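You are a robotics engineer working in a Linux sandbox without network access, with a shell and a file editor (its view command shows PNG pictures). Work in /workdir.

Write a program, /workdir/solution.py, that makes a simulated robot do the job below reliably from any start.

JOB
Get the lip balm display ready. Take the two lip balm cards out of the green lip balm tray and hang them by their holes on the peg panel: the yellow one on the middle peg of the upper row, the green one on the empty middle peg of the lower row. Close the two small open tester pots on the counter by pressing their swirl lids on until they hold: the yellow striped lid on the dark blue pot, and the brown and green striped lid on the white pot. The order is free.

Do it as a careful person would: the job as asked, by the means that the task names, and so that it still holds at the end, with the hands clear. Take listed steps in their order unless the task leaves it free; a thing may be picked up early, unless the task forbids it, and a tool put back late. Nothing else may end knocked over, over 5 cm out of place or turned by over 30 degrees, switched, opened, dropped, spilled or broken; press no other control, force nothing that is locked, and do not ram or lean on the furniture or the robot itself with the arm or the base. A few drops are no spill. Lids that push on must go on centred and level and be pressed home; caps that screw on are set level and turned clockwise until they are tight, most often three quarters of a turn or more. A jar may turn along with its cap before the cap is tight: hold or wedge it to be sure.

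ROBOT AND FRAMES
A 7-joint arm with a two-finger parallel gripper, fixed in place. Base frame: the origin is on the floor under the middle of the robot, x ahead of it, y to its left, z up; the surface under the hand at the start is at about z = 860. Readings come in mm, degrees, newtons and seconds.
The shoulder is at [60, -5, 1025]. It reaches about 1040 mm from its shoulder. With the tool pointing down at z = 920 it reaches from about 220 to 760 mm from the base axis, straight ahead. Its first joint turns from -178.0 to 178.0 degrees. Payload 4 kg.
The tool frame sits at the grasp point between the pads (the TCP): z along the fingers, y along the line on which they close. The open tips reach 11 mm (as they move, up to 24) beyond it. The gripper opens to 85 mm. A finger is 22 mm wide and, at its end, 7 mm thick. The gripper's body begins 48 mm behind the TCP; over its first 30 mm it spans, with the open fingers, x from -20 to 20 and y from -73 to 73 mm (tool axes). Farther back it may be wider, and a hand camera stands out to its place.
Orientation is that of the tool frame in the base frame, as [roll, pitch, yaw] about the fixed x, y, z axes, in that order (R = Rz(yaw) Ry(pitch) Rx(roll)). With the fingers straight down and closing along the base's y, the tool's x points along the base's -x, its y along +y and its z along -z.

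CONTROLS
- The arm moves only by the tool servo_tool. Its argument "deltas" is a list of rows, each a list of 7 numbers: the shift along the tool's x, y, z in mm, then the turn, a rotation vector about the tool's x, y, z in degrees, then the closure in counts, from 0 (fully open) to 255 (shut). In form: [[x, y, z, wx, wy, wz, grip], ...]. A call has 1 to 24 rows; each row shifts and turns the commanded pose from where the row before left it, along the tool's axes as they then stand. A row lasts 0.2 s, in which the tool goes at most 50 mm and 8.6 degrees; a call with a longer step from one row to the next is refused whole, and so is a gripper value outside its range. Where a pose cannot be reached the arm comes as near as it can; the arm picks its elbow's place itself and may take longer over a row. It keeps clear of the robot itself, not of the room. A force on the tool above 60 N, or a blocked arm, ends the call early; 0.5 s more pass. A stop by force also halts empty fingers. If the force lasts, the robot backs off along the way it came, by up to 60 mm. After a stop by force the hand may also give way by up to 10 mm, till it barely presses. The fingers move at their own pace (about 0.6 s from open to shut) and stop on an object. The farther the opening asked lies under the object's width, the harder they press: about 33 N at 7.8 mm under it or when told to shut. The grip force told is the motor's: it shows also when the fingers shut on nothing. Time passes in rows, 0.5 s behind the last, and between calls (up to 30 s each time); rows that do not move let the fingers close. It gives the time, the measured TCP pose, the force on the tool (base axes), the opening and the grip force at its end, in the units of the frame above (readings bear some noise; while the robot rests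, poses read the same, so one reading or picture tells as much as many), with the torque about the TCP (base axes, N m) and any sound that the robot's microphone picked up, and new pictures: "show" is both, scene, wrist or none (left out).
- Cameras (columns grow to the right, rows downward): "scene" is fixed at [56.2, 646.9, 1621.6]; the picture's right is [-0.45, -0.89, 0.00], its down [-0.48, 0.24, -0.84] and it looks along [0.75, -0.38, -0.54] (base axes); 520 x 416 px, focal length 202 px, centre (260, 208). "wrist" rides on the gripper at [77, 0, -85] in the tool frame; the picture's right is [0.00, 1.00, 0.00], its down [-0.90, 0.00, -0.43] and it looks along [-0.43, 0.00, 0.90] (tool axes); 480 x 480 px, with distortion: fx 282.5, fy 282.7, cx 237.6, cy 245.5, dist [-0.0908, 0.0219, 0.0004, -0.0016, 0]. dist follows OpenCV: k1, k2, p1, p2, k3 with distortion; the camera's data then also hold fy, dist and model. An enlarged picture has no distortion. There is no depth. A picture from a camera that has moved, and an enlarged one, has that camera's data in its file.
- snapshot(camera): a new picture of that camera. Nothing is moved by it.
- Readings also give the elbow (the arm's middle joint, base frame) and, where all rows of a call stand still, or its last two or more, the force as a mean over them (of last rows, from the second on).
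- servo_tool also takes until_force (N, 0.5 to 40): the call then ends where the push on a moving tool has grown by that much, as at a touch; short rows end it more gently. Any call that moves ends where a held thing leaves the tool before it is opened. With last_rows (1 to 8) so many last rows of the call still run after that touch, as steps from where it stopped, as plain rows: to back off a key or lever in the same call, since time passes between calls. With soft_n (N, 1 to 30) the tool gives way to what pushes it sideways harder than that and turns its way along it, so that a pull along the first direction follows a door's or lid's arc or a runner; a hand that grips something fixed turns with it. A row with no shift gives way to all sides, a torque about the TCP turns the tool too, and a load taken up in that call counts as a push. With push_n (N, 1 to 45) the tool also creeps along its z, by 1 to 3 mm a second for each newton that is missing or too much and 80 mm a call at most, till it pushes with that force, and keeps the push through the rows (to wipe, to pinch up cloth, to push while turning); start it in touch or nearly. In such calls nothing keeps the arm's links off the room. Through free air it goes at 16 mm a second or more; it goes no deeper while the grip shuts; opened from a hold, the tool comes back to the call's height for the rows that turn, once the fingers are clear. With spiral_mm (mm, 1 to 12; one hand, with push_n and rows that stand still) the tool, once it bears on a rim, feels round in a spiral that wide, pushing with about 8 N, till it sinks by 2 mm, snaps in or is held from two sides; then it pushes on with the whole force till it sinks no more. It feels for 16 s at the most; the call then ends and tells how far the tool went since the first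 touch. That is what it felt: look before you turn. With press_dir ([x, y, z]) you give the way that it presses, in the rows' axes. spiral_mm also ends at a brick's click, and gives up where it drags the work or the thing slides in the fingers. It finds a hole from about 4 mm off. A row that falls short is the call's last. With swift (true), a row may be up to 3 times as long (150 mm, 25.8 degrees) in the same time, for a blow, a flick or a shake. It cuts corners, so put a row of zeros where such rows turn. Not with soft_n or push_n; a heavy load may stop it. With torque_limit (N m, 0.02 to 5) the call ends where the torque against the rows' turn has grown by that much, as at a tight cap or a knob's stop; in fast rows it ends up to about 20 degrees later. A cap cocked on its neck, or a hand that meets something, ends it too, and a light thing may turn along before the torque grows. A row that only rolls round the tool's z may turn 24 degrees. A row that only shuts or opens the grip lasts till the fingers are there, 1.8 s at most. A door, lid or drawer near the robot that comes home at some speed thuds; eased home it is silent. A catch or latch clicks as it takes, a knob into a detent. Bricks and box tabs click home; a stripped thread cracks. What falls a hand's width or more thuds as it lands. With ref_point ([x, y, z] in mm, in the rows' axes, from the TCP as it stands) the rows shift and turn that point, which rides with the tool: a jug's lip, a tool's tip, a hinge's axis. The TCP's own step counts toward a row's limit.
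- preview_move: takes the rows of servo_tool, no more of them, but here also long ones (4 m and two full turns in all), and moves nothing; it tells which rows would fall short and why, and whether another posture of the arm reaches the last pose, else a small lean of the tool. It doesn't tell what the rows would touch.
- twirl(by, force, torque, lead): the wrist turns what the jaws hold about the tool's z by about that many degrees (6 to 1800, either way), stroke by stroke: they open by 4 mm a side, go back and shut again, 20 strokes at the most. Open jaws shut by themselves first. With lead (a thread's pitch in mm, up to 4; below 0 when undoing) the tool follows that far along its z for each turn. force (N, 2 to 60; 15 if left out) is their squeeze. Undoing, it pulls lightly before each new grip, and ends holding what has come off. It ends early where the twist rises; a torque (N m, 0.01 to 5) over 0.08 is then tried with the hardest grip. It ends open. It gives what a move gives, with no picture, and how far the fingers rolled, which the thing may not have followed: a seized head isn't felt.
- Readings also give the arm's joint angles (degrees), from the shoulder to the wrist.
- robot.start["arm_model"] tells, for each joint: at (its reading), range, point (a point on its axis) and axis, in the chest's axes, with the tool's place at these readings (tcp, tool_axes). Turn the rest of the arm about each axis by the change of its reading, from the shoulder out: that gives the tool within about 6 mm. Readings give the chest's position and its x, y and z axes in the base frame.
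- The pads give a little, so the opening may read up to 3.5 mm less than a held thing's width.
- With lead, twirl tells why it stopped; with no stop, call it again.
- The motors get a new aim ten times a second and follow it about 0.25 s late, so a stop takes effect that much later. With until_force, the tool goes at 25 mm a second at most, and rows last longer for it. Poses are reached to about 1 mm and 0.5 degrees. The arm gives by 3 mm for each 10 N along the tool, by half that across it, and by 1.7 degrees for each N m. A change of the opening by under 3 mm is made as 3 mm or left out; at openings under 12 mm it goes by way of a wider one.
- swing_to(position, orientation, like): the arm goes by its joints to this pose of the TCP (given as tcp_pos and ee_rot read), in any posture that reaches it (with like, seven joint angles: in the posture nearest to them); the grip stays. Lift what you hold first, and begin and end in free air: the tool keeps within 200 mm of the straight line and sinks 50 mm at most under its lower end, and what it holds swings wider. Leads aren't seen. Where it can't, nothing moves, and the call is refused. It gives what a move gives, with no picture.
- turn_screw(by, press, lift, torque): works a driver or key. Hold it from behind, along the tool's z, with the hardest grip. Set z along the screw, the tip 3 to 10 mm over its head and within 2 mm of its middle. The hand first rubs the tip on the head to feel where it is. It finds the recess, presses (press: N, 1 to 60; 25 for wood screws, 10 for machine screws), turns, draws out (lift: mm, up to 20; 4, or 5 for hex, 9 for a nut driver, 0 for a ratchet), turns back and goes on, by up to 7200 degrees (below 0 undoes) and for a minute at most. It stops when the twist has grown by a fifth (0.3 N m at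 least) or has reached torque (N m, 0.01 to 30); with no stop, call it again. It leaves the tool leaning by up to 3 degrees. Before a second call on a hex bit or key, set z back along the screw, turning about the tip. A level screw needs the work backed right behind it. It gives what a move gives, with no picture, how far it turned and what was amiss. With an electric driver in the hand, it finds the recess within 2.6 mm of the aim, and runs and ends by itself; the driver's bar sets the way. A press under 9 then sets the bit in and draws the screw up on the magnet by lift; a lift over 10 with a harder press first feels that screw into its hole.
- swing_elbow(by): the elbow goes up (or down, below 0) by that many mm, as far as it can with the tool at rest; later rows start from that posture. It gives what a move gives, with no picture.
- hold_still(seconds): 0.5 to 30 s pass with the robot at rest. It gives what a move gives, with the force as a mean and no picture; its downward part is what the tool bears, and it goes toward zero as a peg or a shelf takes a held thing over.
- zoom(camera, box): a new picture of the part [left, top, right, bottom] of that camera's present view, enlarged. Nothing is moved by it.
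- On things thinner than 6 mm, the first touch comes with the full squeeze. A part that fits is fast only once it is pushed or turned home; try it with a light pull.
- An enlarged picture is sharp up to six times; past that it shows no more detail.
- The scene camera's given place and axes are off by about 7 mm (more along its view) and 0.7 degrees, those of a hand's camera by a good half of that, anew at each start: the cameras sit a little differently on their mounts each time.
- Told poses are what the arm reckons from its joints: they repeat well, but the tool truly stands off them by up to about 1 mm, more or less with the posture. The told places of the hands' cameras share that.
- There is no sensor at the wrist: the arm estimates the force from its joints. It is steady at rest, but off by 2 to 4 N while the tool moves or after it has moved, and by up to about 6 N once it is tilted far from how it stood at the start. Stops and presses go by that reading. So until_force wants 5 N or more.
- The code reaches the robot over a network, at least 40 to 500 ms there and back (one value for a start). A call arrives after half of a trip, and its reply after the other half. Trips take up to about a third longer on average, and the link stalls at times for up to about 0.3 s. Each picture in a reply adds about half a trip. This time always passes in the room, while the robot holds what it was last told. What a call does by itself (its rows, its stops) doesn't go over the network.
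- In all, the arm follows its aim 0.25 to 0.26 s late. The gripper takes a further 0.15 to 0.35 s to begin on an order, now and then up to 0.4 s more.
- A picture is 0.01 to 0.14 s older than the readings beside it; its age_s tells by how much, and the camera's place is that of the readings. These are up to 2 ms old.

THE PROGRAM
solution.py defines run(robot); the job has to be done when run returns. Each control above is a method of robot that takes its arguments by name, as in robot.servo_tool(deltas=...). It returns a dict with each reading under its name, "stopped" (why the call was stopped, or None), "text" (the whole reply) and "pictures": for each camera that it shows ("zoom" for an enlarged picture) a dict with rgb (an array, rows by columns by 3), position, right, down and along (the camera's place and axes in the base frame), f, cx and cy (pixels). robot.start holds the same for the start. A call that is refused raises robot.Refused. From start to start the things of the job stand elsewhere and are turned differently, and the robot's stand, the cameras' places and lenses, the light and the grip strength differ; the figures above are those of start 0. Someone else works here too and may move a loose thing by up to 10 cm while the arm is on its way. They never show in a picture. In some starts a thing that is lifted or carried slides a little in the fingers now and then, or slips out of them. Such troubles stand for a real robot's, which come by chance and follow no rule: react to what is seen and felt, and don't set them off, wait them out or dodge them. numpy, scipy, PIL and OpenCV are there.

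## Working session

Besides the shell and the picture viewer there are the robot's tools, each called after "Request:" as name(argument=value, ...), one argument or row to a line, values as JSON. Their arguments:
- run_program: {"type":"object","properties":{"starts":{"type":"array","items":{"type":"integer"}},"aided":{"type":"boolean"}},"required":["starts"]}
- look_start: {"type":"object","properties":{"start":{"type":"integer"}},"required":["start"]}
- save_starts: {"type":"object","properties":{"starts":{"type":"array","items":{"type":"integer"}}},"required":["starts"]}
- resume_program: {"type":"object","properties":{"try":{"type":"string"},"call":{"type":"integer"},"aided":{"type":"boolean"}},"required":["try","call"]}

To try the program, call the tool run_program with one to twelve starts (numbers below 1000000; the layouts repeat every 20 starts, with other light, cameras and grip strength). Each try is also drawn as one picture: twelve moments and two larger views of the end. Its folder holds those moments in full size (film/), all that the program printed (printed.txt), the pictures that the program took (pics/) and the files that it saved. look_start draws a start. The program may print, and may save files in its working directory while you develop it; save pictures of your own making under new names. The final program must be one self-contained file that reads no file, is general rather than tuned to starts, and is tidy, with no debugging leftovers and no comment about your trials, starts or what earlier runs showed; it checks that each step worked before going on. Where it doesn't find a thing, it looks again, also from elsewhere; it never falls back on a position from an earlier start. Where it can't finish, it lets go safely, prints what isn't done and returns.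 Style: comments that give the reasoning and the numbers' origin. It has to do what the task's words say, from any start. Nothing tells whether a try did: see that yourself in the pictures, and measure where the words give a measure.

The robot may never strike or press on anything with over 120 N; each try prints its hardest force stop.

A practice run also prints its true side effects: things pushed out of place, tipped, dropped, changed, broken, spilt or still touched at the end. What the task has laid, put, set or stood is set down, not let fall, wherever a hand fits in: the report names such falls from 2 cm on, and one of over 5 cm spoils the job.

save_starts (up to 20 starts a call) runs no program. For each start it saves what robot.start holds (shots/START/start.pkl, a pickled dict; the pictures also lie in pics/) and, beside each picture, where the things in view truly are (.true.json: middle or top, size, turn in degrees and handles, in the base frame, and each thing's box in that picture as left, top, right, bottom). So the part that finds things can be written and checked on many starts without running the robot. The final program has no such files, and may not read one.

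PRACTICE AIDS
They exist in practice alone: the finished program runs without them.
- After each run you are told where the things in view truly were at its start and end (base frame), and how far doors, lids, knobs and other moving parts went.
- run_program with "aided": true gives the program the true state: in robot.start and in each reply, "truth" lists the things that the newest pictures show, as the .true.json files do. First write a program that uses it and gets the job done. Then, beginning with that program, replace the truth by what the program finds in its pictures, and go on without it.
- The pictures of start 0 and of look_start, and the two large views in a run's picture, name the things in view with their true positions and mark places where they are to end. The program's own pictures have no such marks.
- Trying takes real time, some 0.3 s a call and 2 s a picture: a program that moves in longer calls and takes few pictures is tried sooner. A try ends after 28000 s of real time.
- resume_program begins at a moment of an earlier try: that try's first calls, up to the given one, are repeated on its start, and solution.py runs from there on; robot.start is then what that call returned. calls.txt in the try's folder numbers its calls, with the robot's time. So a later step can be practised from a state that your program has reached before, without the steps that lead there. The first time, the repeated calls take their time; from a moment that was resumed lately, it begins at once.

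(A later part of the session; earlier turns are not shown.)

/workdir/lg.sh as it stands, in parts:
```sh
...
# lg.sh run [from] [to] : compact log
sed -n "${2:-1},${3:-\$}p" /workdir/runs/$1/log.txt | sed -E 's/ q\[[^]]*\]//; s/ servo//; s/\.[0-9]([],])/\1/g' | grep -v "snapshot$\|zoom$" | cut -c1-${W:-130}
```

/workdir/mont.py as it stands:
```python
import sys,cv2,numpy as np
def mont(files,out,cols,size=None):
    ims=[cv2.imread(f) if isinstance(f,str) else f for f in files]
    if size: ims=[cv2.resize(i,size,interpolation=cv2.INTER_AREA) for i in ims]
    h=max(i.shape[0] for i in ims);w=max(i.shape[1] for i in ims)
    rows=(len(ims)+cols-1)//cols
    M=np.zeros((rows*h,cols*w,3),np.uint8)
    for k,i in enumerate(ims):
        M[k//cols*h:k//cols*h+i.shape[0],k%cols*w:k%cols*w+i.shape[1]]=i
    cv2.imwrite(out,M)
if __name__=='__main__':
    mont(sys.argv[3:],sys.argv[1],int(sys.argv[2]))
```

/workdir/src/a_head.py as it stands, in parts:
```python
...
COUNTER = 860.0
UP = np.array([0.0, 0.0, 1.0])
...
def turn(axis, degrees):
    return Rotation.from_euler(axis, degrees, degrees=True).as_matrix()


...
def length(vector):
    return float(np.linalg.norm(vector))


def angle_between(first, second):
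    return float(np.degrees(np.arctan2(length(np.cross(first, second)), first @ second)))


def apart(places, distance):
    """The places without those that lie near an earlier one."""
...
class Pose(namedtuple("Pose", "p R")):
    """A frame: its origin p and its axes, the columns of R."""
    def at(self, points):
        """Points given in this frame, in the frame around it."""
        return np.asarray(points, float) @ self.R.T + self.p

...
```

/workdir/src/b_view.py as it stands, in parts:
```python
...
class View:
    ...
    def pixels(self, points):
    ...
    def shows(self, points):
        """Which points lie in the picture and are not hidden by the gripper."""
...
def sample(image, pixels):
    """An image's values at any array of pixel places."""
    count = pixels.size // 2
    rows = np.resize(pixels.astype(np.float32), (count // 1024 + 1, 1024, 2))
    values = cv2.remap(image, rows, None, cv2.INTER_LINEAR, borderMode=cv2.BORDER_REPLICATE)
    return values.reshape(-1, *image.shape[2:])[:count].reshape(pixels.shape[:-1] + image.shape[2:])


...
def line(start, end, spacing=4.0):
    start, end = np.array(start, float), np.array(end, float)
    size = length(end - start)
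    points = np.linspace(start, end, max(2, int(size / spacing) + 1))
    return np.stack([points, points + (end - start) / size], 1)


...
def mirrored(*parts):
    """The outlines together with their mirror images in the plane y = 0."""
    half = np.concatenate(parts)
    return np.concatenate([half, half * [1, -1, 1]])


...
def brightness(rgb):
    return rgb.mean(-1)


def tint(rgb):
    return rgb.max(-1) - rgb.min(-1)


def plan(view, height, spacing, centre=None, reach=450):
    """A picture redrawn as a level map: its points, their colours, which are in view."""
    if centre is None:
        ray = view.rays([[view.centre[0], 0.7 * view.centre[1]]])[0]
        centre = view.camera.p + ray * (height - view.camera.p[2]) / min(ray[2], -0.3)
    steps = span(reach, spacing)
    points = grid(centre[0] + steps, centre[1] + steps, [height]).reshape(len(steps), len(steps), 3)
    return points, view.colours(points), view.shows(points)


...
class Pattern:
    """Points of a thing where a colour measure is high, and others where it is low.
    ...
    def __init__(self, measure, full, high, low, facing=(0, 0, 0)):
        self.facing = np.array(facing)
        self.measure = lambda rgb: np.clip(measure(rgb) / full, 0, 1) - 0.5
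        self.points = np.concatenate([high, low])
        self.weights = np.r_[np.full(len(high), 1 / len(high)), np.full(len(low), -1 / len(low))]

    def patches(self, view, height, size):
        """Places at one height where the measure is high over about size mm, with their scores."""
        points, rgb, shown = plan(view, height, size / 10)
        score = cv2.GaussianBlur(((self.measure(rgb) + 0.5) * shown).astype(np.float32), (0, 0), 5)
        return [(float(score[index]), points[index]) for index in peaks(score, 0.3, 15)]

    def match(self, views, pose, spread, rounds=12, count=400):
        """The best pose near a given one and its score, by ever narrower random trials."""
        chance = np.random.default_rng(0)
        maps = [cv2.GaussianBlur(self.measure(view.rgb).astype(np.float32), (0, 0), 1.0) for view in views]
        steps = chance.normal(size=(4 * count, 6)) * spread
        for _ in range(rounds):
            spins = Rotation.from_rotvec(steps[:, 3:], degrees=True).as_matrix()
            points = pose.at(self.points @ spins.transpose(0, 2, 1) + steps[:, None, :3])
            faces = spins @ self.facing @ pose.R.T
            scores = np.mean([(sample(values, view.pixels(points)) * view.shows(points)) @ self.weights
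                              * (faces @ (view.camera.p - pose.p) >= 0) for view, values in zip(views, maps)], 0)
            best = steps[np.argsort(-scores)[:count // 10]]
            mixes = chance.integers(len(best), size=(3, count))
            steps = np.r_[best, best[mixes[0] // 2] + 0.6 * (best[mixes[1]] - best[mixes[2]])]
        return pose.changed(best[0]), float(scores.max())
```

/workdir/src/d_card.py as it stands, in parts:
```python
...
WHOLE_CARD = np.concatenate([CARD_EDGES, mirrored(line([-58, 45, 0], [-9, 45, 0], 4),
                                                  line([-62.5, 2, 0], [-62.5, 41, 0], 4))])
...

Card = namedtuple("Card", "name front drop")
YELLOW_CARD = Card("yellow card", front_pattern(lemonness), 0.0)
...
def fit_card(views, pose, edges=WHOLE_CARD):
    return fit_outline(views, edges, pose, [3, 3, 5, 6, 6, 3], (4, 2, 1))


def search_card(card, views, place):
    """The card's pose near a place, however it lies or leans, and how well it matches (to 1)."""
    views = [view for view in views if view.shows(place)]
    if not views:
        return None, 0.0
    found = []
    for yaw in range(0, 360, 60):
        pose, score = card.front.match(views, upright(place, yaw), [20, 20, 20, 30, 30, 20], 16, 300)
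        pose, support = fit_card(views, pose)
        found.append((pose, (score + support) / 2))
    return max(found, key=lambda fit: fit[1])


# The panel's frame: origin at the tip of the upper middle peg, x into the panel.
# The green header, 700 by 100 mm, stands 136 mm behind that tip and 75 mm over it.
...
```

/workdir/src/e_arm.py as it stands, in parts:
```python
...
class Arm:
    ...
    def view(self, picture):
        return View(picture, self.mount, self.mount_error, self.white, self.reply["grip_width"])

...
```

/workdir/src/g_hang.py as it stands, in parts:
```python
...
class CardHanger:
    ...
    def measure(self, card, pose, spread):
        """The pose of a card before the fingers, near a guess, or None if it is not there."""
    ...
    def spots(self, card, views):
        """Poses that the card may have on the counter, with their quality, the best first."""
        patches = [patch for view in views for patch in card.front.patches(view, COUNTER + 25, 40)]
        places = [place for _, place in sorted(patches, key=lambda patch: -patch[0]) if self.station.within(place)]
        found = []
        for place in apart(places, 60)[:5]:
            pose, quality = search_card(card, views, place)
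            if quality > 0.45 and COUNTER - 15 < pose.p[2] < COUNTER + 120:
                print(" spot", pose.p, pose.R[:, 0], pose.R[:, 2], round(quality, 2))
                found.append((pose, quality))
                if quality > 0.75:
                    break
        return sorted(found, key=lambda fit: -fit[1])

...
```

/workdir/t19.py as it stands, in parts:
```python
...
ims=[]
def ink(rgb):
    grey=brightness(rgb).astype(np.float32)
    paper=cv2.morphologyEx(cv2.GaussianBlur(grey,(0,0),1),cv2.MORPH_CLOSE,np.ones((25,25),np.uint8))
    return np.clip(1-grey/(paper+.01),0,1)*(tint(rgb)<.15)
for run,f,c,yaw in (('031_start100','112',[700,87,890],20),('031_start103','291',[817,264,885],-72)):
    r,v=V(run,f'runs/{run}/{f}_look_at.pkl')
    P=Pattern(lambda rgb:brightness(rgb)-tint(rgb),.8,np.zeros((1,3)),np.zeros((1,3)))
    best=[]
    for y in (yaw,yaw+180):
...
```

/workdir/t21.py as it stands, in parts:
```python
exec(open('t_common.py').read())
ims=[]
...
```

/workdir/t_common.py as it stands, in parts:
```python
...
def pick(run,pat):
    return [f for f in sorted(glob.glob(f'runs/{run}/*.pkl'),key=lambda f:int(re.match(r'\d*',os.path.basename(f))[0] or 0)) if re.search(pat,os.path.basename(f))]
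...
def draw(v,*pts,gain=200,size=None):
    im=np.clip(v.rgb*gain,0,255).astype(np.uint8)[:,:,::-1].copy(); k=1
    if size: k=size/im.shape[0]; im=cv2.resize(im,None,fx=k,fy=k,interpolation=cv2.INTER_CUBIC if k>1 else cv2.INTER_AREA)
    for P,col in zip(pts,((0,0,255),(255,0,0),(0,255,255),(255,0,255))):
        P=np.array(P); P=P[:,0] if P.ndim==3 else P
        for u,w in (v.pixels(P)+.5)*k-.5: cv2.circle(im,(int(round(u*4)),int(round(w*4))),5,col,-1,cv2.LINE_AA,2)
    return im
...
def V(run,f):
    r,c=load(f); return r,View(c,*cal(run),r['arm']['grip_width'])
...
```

Request:
run_program(
  starts=[3,6,8,24,27],
  aided=true,
)

```text
start 3: the program ran to its end; ended at 106 s after 61 calls; force stops 0; side effects: none; picture: runs/034_start3/film.png
truly, at the start (base frame, mm): lemon lip balm middle [648.0, 337.0, 880.0], turned -89.0 degrees; upper middle peg top [918.0, 160.0, 1360.0], turned -90.0 degrees; mint lip balm middle [648.0, 235.0, 880.0], turned -89.0 degrees; lower middle peg top [895.0, 160.0, 1180.0], turned -90.0 degrees; lemon lip balm tester middle [304.0, 339.0, 866.0], turned -153.0 degrees; mint lip balm tester middle [333.0, 162.0, 866.0], turned 135.0 degrees; price checker switch middle [506.0, -112.0, 899.0], turned to 12.0 degrees (shut -12.0, open 12.0); void key middle [506.0, -190.0, 898.0], slid to -0.0 (shut 0.0, open 3.0); clear key middle [506.0, -250.0, 898.0], slid to -0.0 (shut 0.0, open 3.0); mint swirl lid middle [360.0, 0.0, 873.0], turned -90.0 degrees; lip balm tray middle [648.0, 230.0, 890.0], turned -90.0 degrees; label printer lid middle [698.0, -450.0, 950.0], turned to -0.0 degrees (shut 0.0, open 110.0)
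truly, at the end (base frame, mm): lemon lip balm middle [883.0, 160.0, 1307.0], turned -88.0 degrees; upper middle peg top [918.0, 160.0, 1360.0], turned -90.0 degrees; mint lip balm middle [887.0, 160.0, 1127.0], turned -89.0 degrees; lower middle peg top [895.0, 160.0, 1180.0], turned -90.0 degrees; lemon lip balm tester middle [304.0, 339.0, 866.0], turned -153.0 degrees; mint lip balm tester middle [333.0, 162.0, 866.0], turned 135.0 degrees; lemon lip balm middle [960.0, 160.0, 1307.0], turned -90.0 degrees; lemon lip balm middle [914.0, 380.0, 1127.0], turned -90.0 degrees; mint lip balm middle [914.0, -60.0, 1307.0], turned -90.0 degrees; lemon lip balm middle [960.0, 380.0, 1127.0], turned -90.0 degrees; lemon lip balm middle [914.0, 380.0, 1307.0], turned -90.0 degrees; returns bin middle [878.0, 60.0, 902.0], turned -90.0 degrees; lip balm tray middle [648.0, 230.0, 890.0], turned -90.0 degrees; mint lip balm middle [960.0, -60.0, 1307.0], turned -90.0 degrees
truly, parts that move: price checker switch turns from -12 (shut) to 12 (open) degrees: 12 at the start, 12 to 12 on the way, 12 at the end; void key slides from 0 (shut) to 3 (open) mm: -0 at the start, -0 to -0 on the way, -0 at the end; clear key slides from 0 (shut) to 3 (open) mm: -0 at the start, -0 to -0 on the way, -0 at the end; label printer lid turns from 0 (shut) to 110 (open) degrees: -0 at the start, -0 to -0 on the way, -0 at the end
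RESULT yellow card None
RESULT green card None
 calls 61 t 105.4

start 6: the program ran to its end; ended at 259 s after 165 calls; force stops 0; side effects: none; picture: runs/034_start6/film.png
truly, at the start (base frame, mm): lemon lip balm middle [504.0, 337.0, 880.0], turned -89.0 degrees; upper middle peg top [918.0, 160.0, 1360.0], turned -90.0 degrees; mint lip balm middle [504.0, 235.0, 880.0], turned -89.0 degrees; lower middle peg top [895.0, 160.0, 1180.0], turned -90.0 degrees; lemon lip balm tester middle [239.0, 363.0, 866.0], turned 146.0 degrees; mint lip balm tester middle [395.0, 139.0, 866.0], turned 71.0 degrees; mint swirl lid middle [360.0, 0.0, 873.0], turned -90.0 degrees; price checker switch middle [506.0, -112.0, 899.0], turned to 12.0 degrees (shut -12.0, open 12.0); void key middle [506.0, -190.0, 898.0], slid to -0.0 (shut 0.0, open 3.0); clear key middle [506.0, -250.0, 898.0], slid to -0.0 (shut 0.0, open 3.0); lip balm tray middle [504.0, 230.0, 890.0], turned -90.0 degrees
truly, at the end (base frame, mm): lemon lip balm middle [895.0, 158.0, 1307.0], turned -83.0 degrees; upper middle peg top [918.0, 160.0, 1360.0], turned -90.0 degrees; mint lip balm middle [894.0, 160.0, 1127.0], turned -90.0 degrees; lower middle peg top [895.0, 160.0, 1180.0], turned -90.0 degrees; lemon lip balm tester middle [239.0, 363.0, 866.0], turned 146.0 degrees; mint lip balm tester middle [395.0, 139.0, 866.0], turned 71.0 degrees; lemon lip balm middle [961.0, 160.0, 1307.0], turned -90.0 degrees; lemon lip balm middle [914.0, 380.0, 1127.0], turned -90.0 degrees; returns bin middle [734.0, 60.0, 902.0], turned -90.0 degrees; lemon lip balm middle [960.0, 380.0, 1127.0], turned -90.0 degrees; mint lip balm middle [914.0, -60.0, 1307.0], turned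 -90.0 degrees; mint lip balm middle [960.0, -60.0, 1307.0], turned -90.0 degrees; lip balm tray middle [504.0, 230.0, 890.0], turned -90.0 degrees
truly, parts that move: price checker switch turns from -12 (shut) to 12 (open) degrees: 12 at the start, 12 to 12 on the way, 12 at the end; void key slides from 0 (shut) to 3 (open) mm: -0 at the start, -0 to -0 on the way, -0 at the end; clear key slides from 0 (shut) to 3 (open) mm: -0 at the start, -0 to -0 on the way, -0 at the end; print key slides from 0 (shut) to 3 (open) mm: -0 at the start, -0 to -0 on the way, -0 at the end; second stock chest drawer slides from 0 (shut) to 615 (open) mm: 0 at the start, 0 to 0 on the way, 0 at the end; third stock chest drawer slides from 0 (shut) to 615 (open) mm: 0 at the start, 0 to 0 on the way, 0 at the end
46.,   76.,   20.]), 'yaw', 0, 'tilt', 0) bin [-115. -103.]
green card: it slipped out of the fingers
LIES (array([-347.,   77.,   20.]), 'yaw', 5, 'tilt', 0) bin [-116.  -99.]
RESULT green card None
 calls 165 t 258.4

start 8: the program ran to its end; ended at 103 s after 61 calls; force stops 0; side effects: none; picture: runs/034_start8/film.png
truly, at the start (base frame, mm): lemon lip balm middle [641.0, -52.0, 880.0], turned -134.0 degrees; upper middle peg top [762.0, -465.0, 1360.0], turned -135.0 degrees; mint lip balm middle [569.0, -124.0, 880.0], turned -134.0 degrees; lower middle peg top [746.0, -449.0, 1180.0], turned -135.0 degrees; lemon lip balm tester middle [485.0, -31.0, 866.0], turned 176.0 degrees; mint lip balm tester middle [404.0, -120.0, 866.0], turned 96.0 degrees; lemon swirl lid middle [523.0, 85.0, 873.0], turned -135.0 degrees; mint swirl lid middle [255.0, -184.0, 873.0], turned -135.0 degrees; lip balm tray middle [566.0, -127.0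, 890.0], turned -135.0 degrees
truly, at the end (base frame, mm): lemon lip balm middle [737.0, -441.0, 1307.0], turned -135.0 degrees; upper middle peg top [762.0, -465.0, 1360.0], turned -135.0 degrees; mint lip balm middle [738.0, -441.0, 1128.0], turned -135.0 degrees; lower middle peg top [746.0, -449.0, 1180.0], turned -135.0 degrees; lemon lip balm tester middle [485.0, -31.0, 866.0], turned 176.0 degrees; mint lip balm tester middle [404.0, -120.0, 866.0], turned 96.0 degrees; lemon lip balm middle [792.0, -495.0, 1307.0], turned -135.0 degrees; lemon lip balm middle [915.0, -307.0, 1127.0], turned -135.0 degrees; returns bin middle [608.0, -410.0, 902.0], turned -135.0 degrees; lemon lip balm middle [948.0, -340.0, 1127.0], turned -135.0 degrees; lemon lip balm middle [915.0, -307.0, 1307.0], turned -135.0 degrees; mint lip balm middle [604.0, -618.0, 1307.0], turned -135.0 degrees; lemon lip balm middle [948.0, -340.0, 1307.0], turned -135.0 degrees; mint lip balm middle [636.0, -651.0, 1307.0], turned -135.0 degrees; lip balm tray middle [566.0, -127.0, 890.0], turned -135.0 degrees
truly, parts that move: void key slides from 0 (shut) to 3 (open) mm: -0 at the start, -0 to -0 on the way, -0 at the end; price checker switch turns from -12 (shut) to 12 (open) degrees: 12 at the start, 12 to 12 on the way, 12 at the end; clear key slides from 0 (shut) to 3 (open) mm: -0 at the start, -0 to -0 on the way, -0 at the end; top stock chest drawer slides from 0 (shut) to 615 (open) mm: 0 at the start, 0 to 0 on the way, 0 at the end; second stock chest drawer slides from 0 (shut) to 615 (open) mm: 0 at the start, 0 to 0 on the way, 0 at the end
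RESULT yellow card None
RESULT green card None
 calls 61 t 103.1

start 24: the program ran to its end; ended at 191 s after 101 calls; force stops 0; side effects: none; picture: runs/034_start24/film.png
truly, at the start (base frame, mm): lemon lip balm middle [563.0, 287.0, 880.0], turned -89.0 degrees; upper middle peg top [868.0, 110.0, 1360.0], turned -90.0 degrees; mint lip balm middle [563.0, 185.0, 880.0], turned -89.0 degrees; lower middle peg top [845.0, 110.0, 1180.0], turned -90.0 degrees; lemon lip balm tester middle [401.0, 203.0, 866.0], turned 87.0 degrees; mint lip balm tester middle [350.0, 135.0, 866.0], turned 81.0 degrees; price checker switch middle [456.0, -162.0, 899.0], turned to 12.0 degrees (shut -12.0, open 12.0); void key middle [456.0, -240.0, 898.0], slid to -0.0 (shut 0.0, open 3.0); clear key middle [456.0, -300.0, 898.0], slid to -0.0 (shut 0.0, open 3.0); mint swirl lid middle [310.0, -50.0, 873.0], turned -90.0 degrees; lip balm tray middle [563.0, 180.0, 890.0], turned -90.0 degrees; returns bin middle [793.0, 10.0, 902.0], turned -90.0 degrees; mint lip balm middle [864.0, -110.0, 1307.0], turned -90.0 degrees
truly, at the end (base frame, mm): lemon lip balm middle [838.0, 110.0, 1307.0], turned -90.0 degrees; upper middle peg top [868.0, 110.0, 1360.0], turned -90.0 degrees; mint lip balm middle [782.0, 230.0, 876.0], turned 89.0 degrees; lower middle peg top [845.0, 110.0, 1180.0], turned -90.0 degrees; lemon lip balm tester middle [401.0, 203.0, 866.0], turned 87.0 degrees; mint lip balm tester middle [350.0, 135.0, 866.0], turned 81.0 degrees; mint swirl lid middle [310.0, -50.0, 873.0], turned -90.0 degrees; price checker switch middle [456.0, -162.0, 899.0], turned to 12.0 degrees (shut -12.0, open 12.0); void key middle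 [456.0, -240.0, 898.0], slid to -0.0 (shut 0.0, open 3.0); clear key middle [456.0, -300.0, 898.0], slid to -0.0 (shut 0.0, open 3.0)
truly, parts that move: price checker switch turns from -12 (shut) to 12 (open) degrees: 12 at the start, 12 to 12 on the way, 12 at the end; void key slides from 0 (shut) to 3 (open) mm: -0 at the start, -0 to -0 on the way, -0 at the end; clear key slides from 0 (shut) to 3 (open) mm: -0 at the start, -0 to -0 on the way, -0 at the end
., 104.,  16.]), 'yaw', 181, 'tilt', 167) bin [ -40. -111.]
LIES (array([-21., 104.,  16.]), 'yaw', 181, 'tilt', 167) bin [ -40. -111.]
green card: it was not found
RESULT green card it was not found
 calls 101 t 190.9

start 27: the program ran to its end; ended at 112 s after 61 calls; force stops 0; side effects: none; picture: runs/034_start27/film.png
truly, at the start (base frame, mm): lemon lip balm middle [573.0, 337.0, 880.0], turned -89.0 degrees; upper middle peg top [868.0, 160.0, 1360.0], turned -90.0 degrees; mint lip balm middle [573.0, 235.0, 880.0], turned -89.0 degrees; lower middle peg top [845.0, 160.0, 1180.0], turned -90.0 degrees; lemon lip balm tester middle [335.0, 327.0, 866.0], turned 34.0 degrees; mint lip balm tester middle [335.0, 117.0, 866.0], turned 71.0 degrees; price checker switch middle [456.0, -112.0, 899.0], turned to 12.0 degrees (shut -12.0, open 12.0); void key middle [456.0, -190.0, 898.0], slid to -0.0 (shut 0.0, open 3.0); clear key middle [456.0, -250.0, 898.0], slid to -0.0 (shut 0.0, open 3.0); mint swirl lid middle [310.0, 0.0, 873.0], turned -90.0 degrees; mint lip balm middle [864.0, -60.0, 1307.0], turned -90.0 degrees; lip balm tray middle [573.0, 230.0, 890.0], turned -90.0 degrees; returns bin middle [803.0, 60.0, 902.0], turned -90.0 degrees; label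 printer lid middle [648.0, -450.0, 950.0], turned to -0.0 degrees (shut 0.0, open 110.0); label printer middle [610.0, -450.0, 895.0], turned -90.0 degrees
truly, at the end (base frame, mm): lemon lip balm middle [831.0, 160.0, 1307.0], turned -90.0 degrees; upper middle peg top [868.0, 160.0, 1360.0], turned -90.0 degrees; mint lip balm middle [830.0, 160.0, 1127.0], turned -91.0 degrees; lower middle peg top [845.0, 160.0, 1180.0], turned -90.0 degrees; lemon lip balm tester middle [335.0, 327.0, 866.0], turned 34.0 degrees; mint lip balm tester middle [335.0, 117.0, 866.0], turned 71.0 degrees; lemon lip balm middle [910.0, 160.0, 1307.0], turned -90.0 degrees; lemon lip balm middle [864.0, 380.0, 1127.0], turned -90.0 degrees; lemon lip balm middle [910.0, 380.0, 1127.0], turned -90.0 degrees; mint lip balm middle [864.0, -60.0, 1307.0], turned -90.0 degrees; lemon lip balm middle [864.0, 380.0, 1307.0], turned -90.0 degrees; returns bin middle [803.0, 60.0, 902.0], turned -90.0 degrees; lip balm tray middle [573.0, 230.0, 890.0], turned -90.0 degrees; mint lip balm middle [910.0, -60.0, 1307.0], turned -90.0 degrees; lemon lip balm middle [910.0, 380.0, 1307.0], turned -90.0 degrees
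truly, parts that move: price checker switch turns from -12 (shut) to 12 (open) degrees: 12 at the start, 12 to 12 on the way, 12 at the end; void key slides from 0 (shut) to 3 (open) mm: -0 at the start, -0 to -0 on the way, -0 at the end; clear key slides from 0 (shut) to 3 (open) mm: -0 at the start, -0 to -0 on the way, -0 at the end; label printer lid turns from 0 (shut) to 110 (open) degrees: -0 at the start, -0 to -0 on the way, -0 at the end; print key slides from 0 (shut) to 3 (open) mm: -0 at the start, -0 to -0 on the way, -0 at the end
RESULT yellow card None
RESULT green card None
 calls 61 t 110.9
```

```bash
cd /workdir && for r in 3 6 8 24 27; do echo == $r; grep -E "tighten|card:|RESULT|LIES|hangs [0-9]|slot|grasp|left the|HEARD| (hang|thread) servo" runs/034_start$r/log.txt | sed -E 's/ q\[[^]]*\]//; s/ servo//; s/\.[0-9]([],])/\1/g; s/ r\[[^]]*\]//; s/ F\[[^]]*\]//; s/([0-9]\.[0-9])[0-9]+/\1/g' | cut -c1-110 | awk '{printf "%s |", $0} END {print ""}' | sed -E 's/ +/ /g'; done
```

```text
== 3
 28 hang t62.5 p[745, 157, 1349] w45.6 g10.0 | 29 thread t63.6 p[775, 159, 1328] w45.6 g10.0 | slot [-0.2 -0.5 10] [24.2 0.2 29. ] | 31 thread t65.3 p[789, 157, 1320] w45.6 g10.1 | slot [ 0.6 -0.8 -6] [24.4 -0.2 28] | 33 thread t67.8 p[831, 159, 1305] w45.6 g10.0 | hangs 39.2 -1.6 -8.3 |RESULT yellow card None | 53 hang t96.3 p[747, 156, 1167] w45.6 g9.0 | 54 thread t97.4 p[777, 156, 1147] w45.6 g9.0 | slot [ 0.3 -1.3 12. ] [24.4 0.3 27] | 56 thread t99.3 p[792, 159, 1138] w45.6 g9.2 | slot [-0.2 0.6 -7] [23.5 0.1 27] | 58 thread t101.9 p[834, 159, 1124] w45.6 g9.7 | hangs 46.6 0.1 -9.0 |RESULT green card None |
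== 6
 28 hang t58.6 p[719, 186, 1308] w42.8 g0.0 stopped in row 14: the held thing left the tool; the commanded po |yellow card: it slipped out of the fingers |LIES (array([-104., 48., 17.]), 'yaw', -7, 'tilt', 0) bin [-116. -99.] | grasp (0, 20, -15) 17.4 | 47 tighten t89.2 p[718, 217, 894] w46.0 g3.8 | 48 tighten t90.2 p[718, 217, 895] w45.6 g8.3 | 49 pick t91.8 p[690, 217, 999] w40.3 g0.0 stopped in row 4: the held thing left the tool; the commanded pose |yellow card: it slipped out of the fingers |LIES (array([-109., 47., 17.]), 'yaw', -15, 'tilt', 0) bin [-116. -99.] | grasp (-25, 20, 0) 13.9 | 69 tighten t128.5 p[714, 216, 886] w46.4 g4.2 | 70 tighten t129.6 p[714, 216, 886] w46.0 g10.7 | 88 hang t155.9 p[745, 159, 1353] w44.7 g4.3 | 89 thread t157.0 p[775, 158, 1332] w44.7 g4.0 | 90 tighten t158.2 p[775, 158, 1332] w44.3 g8.9 | slot [ 1.5 -3.7 4] [24.9 0.5 34] | 92 thread t160.2 p[782, 158, 1326] w44.3 g8.7 | slot [-0.6 0.1 -7] [24.5 0.9 34] | 94 thread t162.6 p[824, 160, 1312] w43.7 g6.7 | hangs 48.2 -4.2 -6.7 |RESULT yellow card None | 113 pick t186.9 p[480, 234, 964] w42.8 g0.0 stopped in row 3: the held thing left the tool; the commanded po |green card: it slipped out of the fingers |LIES (array([-346., 76., 20.]), 'yaw', 0, 'tilt', 0) bin [-115. -103.] | 134 pick t217.0 p[482, 234, 964] w42.8 g0.1 stopped in row 3: the held thing left the tool; the commanded po |green card: it slipped out of the fingers |LIES (array([-347., 77., 20.]), 'yaw', 5, 'tilt', 0) bin [-116. -99.] | 156 tighten t247.3 p[480, 232, 964] w45.1 g10.7 | 157 hang t250.3 p[746, 159, 1172] w45.1 g10.6 | 158 thread t251.4 p[776, 159, 1151] w45.1 g10.8 | slot [ 0.2 -0.9 7] [24.3 0.6 29] | 160 thread t253.1 p[787, 159, 1142] w45.1 g11.2 | slot [-0.1 0.3 -7] [24.6 0.2 29] | 162 thread t255.5 p[829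, 159, 1128] w45.1 g11.0 | hangs 44.1 -0.9 -10.9 |RESULT green card None |
== 8
 28 hang t60.8 p[640, -343, 1350] w46.8 g8.7 | 29 thread t61.8 p[661, -364, 1328] w46.8 g8.3 | slot [ 0.1 -0.2 12] [24.6 0.8 25] | 31 thread t63.4 p[672, -376, 1318] w46.8 g8.3 | slot [-0.1 -0.5 -7] [24.3 0.3 25] | 33 thread t65.9 p[702, -406, 1305] w46.8 g8.4 | hangs 42.0 -0.6 -9.5 |RESULT yellow card None | 53 hang t93.7 p[642, -343, 1169] w46.8 g10.4 | 54 thread t95.5 p[661, -363, 1149] w46.8 g10.0 | slot [-0.6 0.5 15] [24.1 0.1 23] | 56 thread t97.4 p[675, -377, 1136] w46.8 g10.4 | slot [ 0.5 0.4 -7] [24.4 0.2 22] | 58 thread t99.8 p[705, -408, 1123] w46.8 g10.0 | hangs 49.0 0.6 -10.2 |RESULT green card None |
== 24
 28 hang t68.4 p[700, 113, 1349] w46.6 g10.5 | 29 thread t69.7 p[729, 112, 1327] w46.6 g10.7 | slot [ 0.3 -0.4 11. ] [24. 0.4 26] | 31 thread t71.8 p[743, 112, 1317] w46.6 g10.7 | slot [-0.1 0.4 -4] [23.8 0.2 23] | 33 thread t75.1 p[789, 110, 1302] w46.6 g10.0 | hangs 36.3 -0.0 -4.1 |RESULT yellow card None | 53 hang t108.9 p[700, 113, 1169] w45.5 g8.4 | 54 thread t110.4 p[729, 112, 1147] w42.9 g0.1 stopped in row 2: the held thing left the tool; the commanded |green card: it does not hang on its peg |LIES (array([-21., 104., 16.]), 'yaw', 181, 'tilt', 167) bin [ -40. -111.] |LIES (array([-21., 104., 16.]), 'yaw', 181, 'tilt', 167) bin [ -40. -111.] |LIES (array([-21., 104., 16.]), 'yaw', 181, 'tilt', 167) bin [ -40. -111.] |green card: it was not found |RESULT green card it was not found |
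== 27
 28 hang t64.4 p[698, 161, 1349] w44.8 g8.2 | 29 thread t65.7 p[727, 161, 1328] w44.8 g8.6 | slot [ 0.8 -0.3 9] [24.1 0.3 29] | 31 thread t68.1 p[739, 160, 1321] w44.8 g8.8 | slot [-0.2 -0.5 -6] [24. 0.3 30] | 33 thread t71.1 p[780, 160, 1306] w44.8 g8.1 | hangs 39.0 0.5 -8.8 |RESULT yellow card None | 53 hang t101.0 p[698, 160, 1170] w45.9 g16.0 | 54 thread t102.3 p[728, 160, 1149] w45.9 g16.1 | slot [-0.3 -0.7 8] [22.7 0.6 24] | 56 thread t104.8 p[745, 161, 1133] w45.9 g15.9 | slot [ 0.1 0.5 -10] [22.9 0.3 28] | 58 thread t107.7 p[784, 160, 1123] w45.9 g16.0 | hangs 33.3 0.6 -10.3 |RESULT green card None |
```

```bash
cd /workdir && python - <<'E'
p='src/b_view.py'; s=open(p).read()
s=s.replace('''def plan(view, height''','''def ink(rgb):
    """How much darker a picture is than the grey or white paper within 12 pixels."""
    grey = brightness(rgb)
    paper = cv2.morphologyEx(grey, cv2.MORPH_CLOSE, np.ones((25, 25)))
    return cv2.GaussianBlur((1 - grey / (paper + 1e-3)) * (tint(rgb) < 0.15) * (paper > 0.45), (0, 0), 1.0)


def plan(view, height''')
s=s.replace('''        points, rgb, shown = plan(view, height, size / 10)
        score = cv2.GaussianBlur(((self.measure(rgb) + 0.5) * shown).astype(np.float32), (0, 0), 5)
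''','''        points, _, shown = plan(view, height, size / 10)
        score = cv2.GaussianBlur(sample(self.measure(view) + 0.5, view.pixels(points)) * shown, (0, 0), 5)
''')
s=s.replace('''        self.facing = np.array(facing)
        self.measure = lambda rgb: np.clip(measure(rgb) / full, 0, 1) - 0.5
''','''        self.facing = np.array(facing)
        self.measure = lambda view: cv2.GaussianBlur(np.clip(measure(view.rgb) / full, 0, 1) - 0.5, (0, 0), 1.0)
''')
s=s.replace('''        maps = [cv2.GaussianBlur(self.measure(view.rgb).astype(np.float32), (0, 0), 1.0) for view in views]''','''        maps = [self.measure(view) for view in views]''')
open(p,'w').write(s)
p='src/d_card.py'; s=open(p).read()
s=s.replace('''Card = namedtuple(''','''# Both cards have a white back with a title, four lines of text and a bar code.
CARD_BACK = Pattern(
    ink, 0.15,
    mirrored(line([34.5, 3, 0], [34.5, 31, 0], 7), *(line([x, 3, 0], [x, 24, 0], 7) for x in (8, 13, 18)),
             *(line([x, 2, 0], [x, 18, 0], 4) for x in (-20, -26, -33)))[:, 0],
    mirrored(*(line([x, 3, 0], [x, 33, 0], 6) for x in (26.5, -4, -12, -48, -56)),
             line([-56, 41, 0], [56, 41, 0], 10), line([-38, 28, 0], [-16, 28, 0], 5))[:, 0], -UP)

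Card = namedtuple(''')
a=s.index('def search_card'); b=s.index('# The panel\'s frame')
s=s[:a]+'''def search_card(side, views, place):
    """The pose of a card that shows this side near a place, and how well it matches (to 1)."""
    views = [view for view in views if view.shows(place)]
    if not views:
        return None, 0.0
    found = []
    for yaw in range(0, 360, 60):
        guess = Pose(place, turn("z", yaw) @ turn("x", angle_between(side.facing, UP)))
        pose, score = side.match(views, guess, [20, 20, 20, 30, 30, 20], 16, 300)
        pose, support = fit_card(views, pose)
        found.append((pose, (score + support) / 2))
    return max(found, key=lambda fit: fit[1])


'''+s[b:]
open(p,'w').write(s)
E
sed -i 's/search_card(card, views, place)/search_card(card.front, views, place)/' src/g_hang.py
grep -n "LIES\|DROP" runs/031_*/log.txt runs/034_start24/log.txt | cut -c1-140; for r in 031_start100 031_start103 031_start108 034_start24; do ls runs/$r/*look_at*pkl | xargs -n1 basename | cut -c1-3 | tr '\n' ' '; echo; done
```

```text
runs/031_start100/log.txt:37:DROP at row 16 of 16
runs/031_start100/log.txt:53:LIES (array([-100.,  -71.,   19.]), 'yaw', 200, 'tilt', 167) bin [-82. -51.]
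runs/031_start100/log.txt:65:LIES (array([-100.,  -71.,   19.]), 'yaw', 200, 'tilt', 167) bin [-82. -51.]
runs/031_start100/log.txt:92:LIES (array([-100.,  -71.,   19.]), 'yaw', 200, 'tilt', 167) bin [-82. -51.]
runs/031_start100/log.txt:139:LIES (array([-100.,  -71.,   19.]), 'yaw', 200, 'tilt', 167) bin [-82. -51.]
runs/031_start100/log.txt:158:LIES (array([-100.,  -71.,   19.]), 'yaw', 200, 'tilt', 167) bin [-82. -51.]
runs/031_start100/log.txt:188:LIES (array([-100.,  -71.,   19.]), 'yaw', 200, 'tilt', 167) bin [-82. -51.]
runs/031_start100/log.txt:221:LIES (array([-100.,  -71.,   19.]), 'yaw', 200, 'tilt', 167) bin [-82. -51.]
runs/031_start100/log.txt:246:LIES (array([-100.,  -71.,   19.]), 'yaw', 200, 'tilt', 167) bin [-82. -51.]
runs/031_start103/log.txt:37:DROP at row 2 of 14
runs/031_start103/log.txt:53:LIES (array([-184.,  143.,   50.]), 'yaw', 3, 'tilt', 30) bin [-21. -99.]
runs/031_start103/log.txt:71:DROP at row 14 of 14
runs/031_start103/log.txt:87:LIES (array([-116.,   -3.,   45.]), 'yaw', -14, 'tilt', 122) bin [-21. -99.]
runs/031_start103/log.txt:113:LIES (array([-116.,   -3.,   44.]), 'yaw', -14, 'tilt', 122) bin [-21. -99.]
runs/031_start103/log.txt:132:LIES (array([-116.,   -3.,   44.]), 'yaw', -14, 'tilt', 122) bin [-21. -99.]
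runs/031_start103/log.txt:159:LIES (array([-116.,   -3.,   44.]), 'yaw', -14, 'tilt', 122) bin [-21. -99.]
runs/031_start103/log.txt:184:LIES (array([-116.,   -3.,   44.]), 'yaw', -14, 'tilt', 122) bin [-21. -99.]
runs/031_start103/log.txt:205:LIES (array([-116.,   -3.,   44.]), 'yaw', -14, 'tilt', 122) bin [-21. -99.]
runs/031_start103/log.txt:246:LIES (array([-119.,    3.,   39.]), 'yaw', -18, 'tilt', 131) bin [-21. -99.]
runs/031_start103/log.txt:273:LIES (array([-121.,   10.,   35.]), 'yaw', -20, 'tilt', 140) bin [-21. -99.]
runs/031_start103/log.txt:316:LIES (array([-121.,   10.,   35.]), 'yaw', -20, 'tilt', 140) bin [-21. -99.]
runs/031_start103/log.txt:341:LIES (array([-121.,   10.,   35.]), 'yaw', -20, 'tilt', 140) bin [-21. -99.]
runs/031_start103/log.txt:379:DROP at row 10 of 10
runs/031_start103/log.txt:395:LIES (array([-35.,  98.,  15.]), 'yaw', -71, 'tilt', 160) bin [-21. -99.]
runs/031_start103/log.txt:418:LIES (array([-35.,  98.,  15.]), 'yaw', -71, 'tilt', 160) bin [-21. -99.]
runs/031_start103/log.txt:435:LIES (array([-35.,  98.,  15.]), 'yaw', -71, 'tilt', 160) bin [-21. -99.]
runs/031_start108/log.txt:38:DROP at row 1 of 16
runs/031_start108/log.txt:54:LIES (array([-284.,  190.,   52.]), 'yaw', 5, 'tilt', 34) bin [-81. -72.]
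runs/031_start108/log.txt:72:DROP at row 12 of 14
runs/031_start108/log.txt:88:LIES (array([ -71., -101.,   19.]), 'yaw', 179, 'tilt', 167) bin [-80. -70.]
runs/031_start108/log.txt:117:LIES (array([ -71., -101.,   19.]), 'yaw', 179, 'tilt', 167) bin [-80. -70.]
runs/031_start108/log.txt:137:LIES (array([ -71., -101.,   19.]), 'yaw', 179, 'tilt', 167) bin [-80. -73.]
runs/031_start108/log.txt:166:LIES (array([ -71., -101.,   19.]), 'yaw', 179, 'tilt', 167) bin [-80. -71.]
runs/031_start108/log.txt:195:LIES (array([ -71., -101.,   19.]), 'yaw', 179, 'tilt', 167) bin [-80. -71.]
runs/031_start108/log.txt:221:LIES (array([ -71., -101.,   19.]), 'yaw', 179, 'tilt', 167) bin [-80. -73.]
runs/031_start108/log.txt:264:LIES (array([ -71., -101.,   19.]), 'yaw', 179, 'tilt', 167) bin [-81. -71.]
runs/031_start108/log.txt:291:LIES (array([ -71., -101.,   19.]), 'yaw', 179, 'tilt', 167) bin [-81. -71.]
runs/031_start108/log.txt:334:LIES (array([ -71., -101.,   19.]), 'yaw', 179, 'tilt', 167) bin [-79. -73.]
runs/031_start108/log.txt:361:LIES (array([ -71., -101.,   19.]), 'yaw', 179, 'tilt', 167) bin [-79. -71.]
runs/031_start108/log.txt:403:DROP at row 12 of 12
runs/031_start108/log.txt:419:LIES (array([-64., -53.,  21.]), 'yaw', 90, 'tilt', 170) bin [-78. -76.]
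runs/031_start108/log.txt:441:LIES (array([-64., -53.,  21.]), 'yaw', 90, 'tilt', 170) bin [-78. -72.]
runs/031_start108/log.txt:458:LIES (array([-64., -53.,  21.]), 'yaw', 90, 'tilt', 170) bin [-79. -72.]
runs/031_start108/log.txt:483:LIES (array([-64., -53.,  21.]), 'yaw', 90, 'tilt', 170) bin [-79. -72.]
runs/031_start108/log.txt:495:LIES (array([-64., -53.,  21.]), 'yaw', 90, 'tilt', 170) bin [-78. -72.]
runs/031_start108/log.txt:515:LIES (array([-64., -53.,  21.]), 'yaw', 90, 'tilt', 170) bin [-79. -72.]
runs/031_start108/log.txt:537:LIES (array([-64., -53.,  21.]), 'yaw', 90, 'tilt', 170) bin [-79. -72.]
runs/031_start108/log.txt:554:LIES (array([-64., -53.,  21.]), 'yaw', 90, 'tilt', 170) bin [-79. -73.]
runs/031_start108/log.txt:579:LIES (array([-64., -53.,  21.]), 'yaw', 90, 'tilt', 170) bin [-79. -72.]
runs/031_start108/log.txt:602:LIES (array([-64., -53.,  21.]), 'yaw', 90, 'tilt', 170) bin [-79. -72.]
runs/031_start108/log.txt:617:LIES (array([-64., -53.,  21.]), 'yaw', 90, 'tilt', 170) bin [-79. -72.]
runs/031_start108/log.txt:634:LIES (array([-64., -53.,  21.]), 'yaw', 90, 'tilt', 170) bin [-79. -71.]
runs/034_start24/log.txt:104:LIES (array([-21., 104.,  16.]), 'yaw', 181, 'tilt', 167) bin [ -40. -111.]
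runs/034_start24/log.txt:122:LIES (array([-21., 104.,  16.]), 'yaw', 181, 'tilt', 167) bin [ -40. -111.]
runs/034_start24/log.txt:135:LIES (array([-21., 104.,  16.]), 'yaw', 181, 'tilt', 167) bin [ -40. -111.]
019 034 036 038 040 043 045 047 049 051 053 055 057 060 062 064 066 068 070 072 074 078 080 082 084 087 089 091 093 095 097 100 102 104 106 108 110 112 114 119 121 123 125 127 129 132 137 139 142 144 146 148 150 152 154 156 159 161 163 165 167 171 181 188 194 
019 034 036 038 040 042 057 059 061 063 065 067 069 071 074 076 078 080 082 084 087 089 091 093 095 097 099 101 106 108 110 112 114 116 118 120 123 125 127 129 131 133 136 138 140 142 144 146 148 150 154 156 158 160 163 165 167 169 171 173 175 177 180 182 184 186 188 190 192 194 198 200 202 204 207 209 211 213 215 217 219 221 224 226 228 230 232 234 244 259 261 263 265 267 269 271 273 276 278 280 282 284 286 289 291 293 295 297 302 308 
019 034 036 038 040 042 057 059 061 063 065 067 069 071 074 076 078 080 082 084 087 089 091 093 095 097 099 101 106 108 110 112 114 116 118 120 123 125 127 129 131 133 135 137 140 142 144 146 148 150 152 154 158 160 162 164 167 169 171 173 175 177 179 181 184 186 188 190 192 194 196 198 202 204 206 208 211 213 215 217 219 221 223 225 228 230 232 234 236 238 240 242 252 266 268 270 272 274 276 278 280 283 285 287 289 291 293 296 298 300 302 304 306 310 312 315 317 319 321 324 326 328 330 332 334 339 341 343 345 347 349 351 353 356 358 360 362 364 366 369 371 373 375 377 379 383 385 388 390 392 394 396 398 400 402 405 407 409 411 416 418 420 422 424 426 429 431 433 435 437 439 
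019 044 068 071 073 075 077 079 082 085 087 089 092 095 097 099 
```

```bash
cd /workdir && cat > t22.py <<'E'
exec(open('t_common.py').read())
import time
ims=[]
for run,line_no in (('031_start100',53),('031_start100',65),('031_start103',87),('031_start103',395),('031_start108',88),('031_start108',419),('034_start24',104),('034_start24',122)):
    L=open(f'runs/{run}/log.txt').read().split('\n')[:line_no]
    ns=[int(l.split()[0]) for l in L if 'look_at snapshot' in l][-4:]
    rs=[V(run,pick(run,'^%03d_'%n)[0]) for n in ns]; vs=[v for _,v in rs]
    tr=[t for r,_ in rs for t in r['truth'] if t['name'].endswith('lip balm') and t['centre'][2]<1000 and t.get('tilt',0)>90][0]
    t0=time.time()
    pa=sorted([p for v in vs for p in CARD_BACK.patches(v,COUNTER+30,40)],key=lambda p:-p[0])
    pl=apart([p for _,p in pa],60)[:7]; out=[]
    for p in pl:
        pose,q=search_card(CARD_BACK,vs,p); out.append((q,pose,p))
    print(run,tr['centre'],tr['tilt'],[(round(q,2),int(length((p-tr['centre'])[:2]))) for q,_,p in out],round(time.time()-t0,1))
    q,pose,_=max(out,key=lambda o:o[0]); print('    ',pose.at([0,0,16.5]),round(angle_between(pose.R[:,2],UP)))
    v=max(vs,key=lambda v:-length(v.pixels(pose.p)-[240,200])); ims.append(draw(v,pose.at(WHOLE_CARD)))
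mont(ims,'v/a.png',4,(400,400))
E
python t22.py
```

```text
031_start100 [700.0, 87.0, 879.0] 167 [(0.59, 323), (0.49, 407), (0.49, 320), (0.33, 549), (0.43, 229), (0.38, 249), (0.27, 223)] 6.7
     [474.16 279.51 842.13] 167
031_start100 [700.0, 87.0, 879.0] 167 [(0.51, 314), (0.58, 561), (0.38, 192), (0.37, 443), (0.47, 594), (0.58, 279), (0.46, 424)] 5.9
     [487.91 -93.77 892.55] 124
031_start103 [735.0, 165.0, 905.0] 122 [(0.57, 492), (0.43, 144), (0.3, 54), (0.32, 385), (0.43, 363), (0.48, 123), (0.39, 130)] 7.1
     [983.55 572.82 849.67] 96
031_start103 [730.0, 211.0, 893.0] 146 [(0.37, 50), (0.42, 71), (0.37, 77), (0.56, 419), (0.43, 325), (0.44, 486), (0.4, 301)] 6.7
     [967.59 533.16 842.89] 127
031_start108 [593.0, -440.0, 879.0] 167 [(0.42, 346), (0.44, 587), (0.38, 474), (0.38, 421), (0.33, 319), (0.41, 218), (0.33, 192)] 7.3
     [1146.55 -169.88  847.46] 150
031_start108 [582.0, -444.0, 879.0] 167 [(0.42, 488), (0.47, 197), (0.46, 372), (0.35, 444), (0.33, 306), (0.79, 91), (0.31, 198)] 6.1
     [ 633.41 -415.76  874.89] 169
034_start24 [782.0, 230.0, 876.0] 167 [(0.38, 296), (0.41, 401), (0.5, 609), (0.44, 523), (0.4, 401), (0.42, 371), (0.32, 291)] 6.1
     [ 456.83 -248.98  857.5 ] 150
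034_start24 [782.0, 230.0, 876.0] 167 [(0.57, 367), (0.48, 437), (0.38, 282), (0.85, 44), (0.42, 418), (0.42, 630), (0.3, 168)] 6.7
     [779.69 232.1  877.51] 168
```

View /workdir/v/a.png

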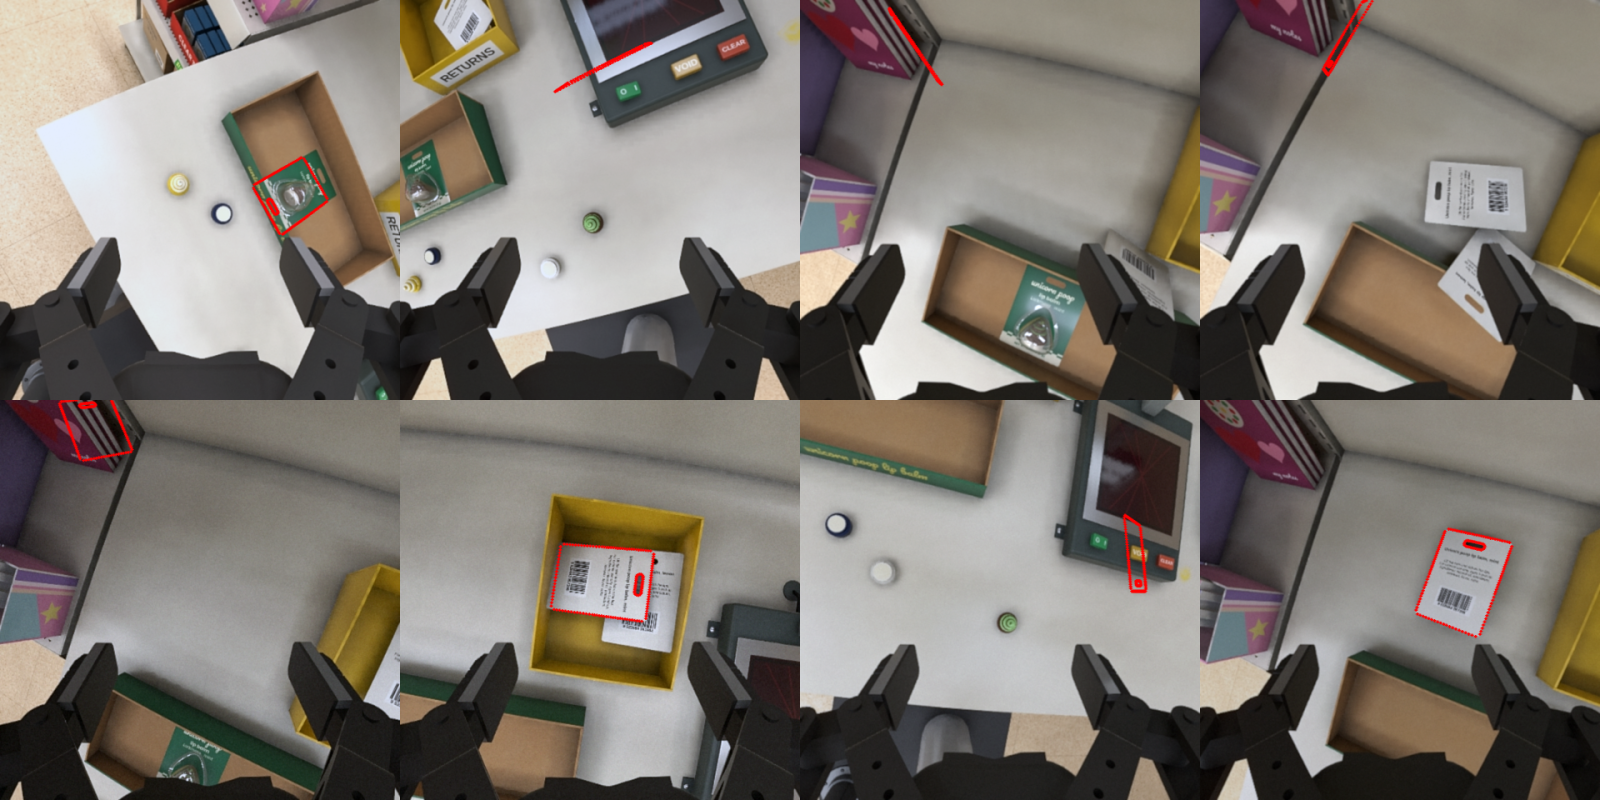

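```bash
cd /workdir && python - <<'E'
p='src/b_view.py'; s=open(p).read()
a=s.index('def ink(rgb)'); b=s.index('def plan(view')
s=s[:a]+'''def ink(rgb):
    """How dark the fine print is in a picture, where it stands well inside white paper."""
    grey, soft = brightness(rgb), cv2.GaussianBlur(rgb, (0, 0), 2.5)
    paper = cv2.morphologyEx(grey, cv2.MORPH_CLOSE, np.ones((9, 9))) + 1e-3
    white = (tint(soft) < 0.12) & (brightness(soft) > np.maximum(0.5 * ndimage.maximum_filter(grey, 25), 0.3))
    return (1 - grey / paper) * ndimage.minimum_filter(white, 9)


'''+s[b:]
open(p,'w').write(s)
s=open('t22.py').read()
s=s.replace("v=max(vs,key=lambda v:-length(v.pixels(pose.p)-[240,200])); ims.append(draw(v,pose.at(WHOLE_CARD)))","v=max(vs,key=lambda v:-length(v.pixels(tr['centre'])-[240,200])); im=draw(v,pose.at(WHOLE_CARD)); im[...,0]=np.clip((CARD_BACK.measure(v)+.5)*255,0,255); ims.append(im)")
s=s.replace("[(round(q,2),int(length((p-tr['centre'])[:2]))) for q,_,p in out]","[(round(max(s for s,x in pa if x is p),2),round(q,2),int(length((p-tr['centre'])[:2]))) for q,_,p in out]").replace("[:7]","[:4]")
open('t22.py','w').write(s)
E
python t22.py
```

```text
031_start100 [700.0, 87.0, 879.0] 167 [(0.35, 0.88, 22)] 0.9
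     [699.42  87.04 878.92] 167
031_start100 [700.0, 87.0, 879.0] 167 [(0.33, 0.78, 22)] 1.6
     [699.47  87.55 876.84] 168
031_start103 [735.0, 165.0, 905.0] 122 [] 0.1Traceback (most recent call last):
  File "/workdir/t22.py", line 15, in <module>
    q,pose,_=max(out,key=lambda o:o[0]); print('    ',pose.at([0,0,16.5]),round(angle_between(pose.R[:,2],UP)))
             ~~~^^^^^^^^^^^^^^^^^^^^^^^
ValueError: max() iterable argument is empty
```

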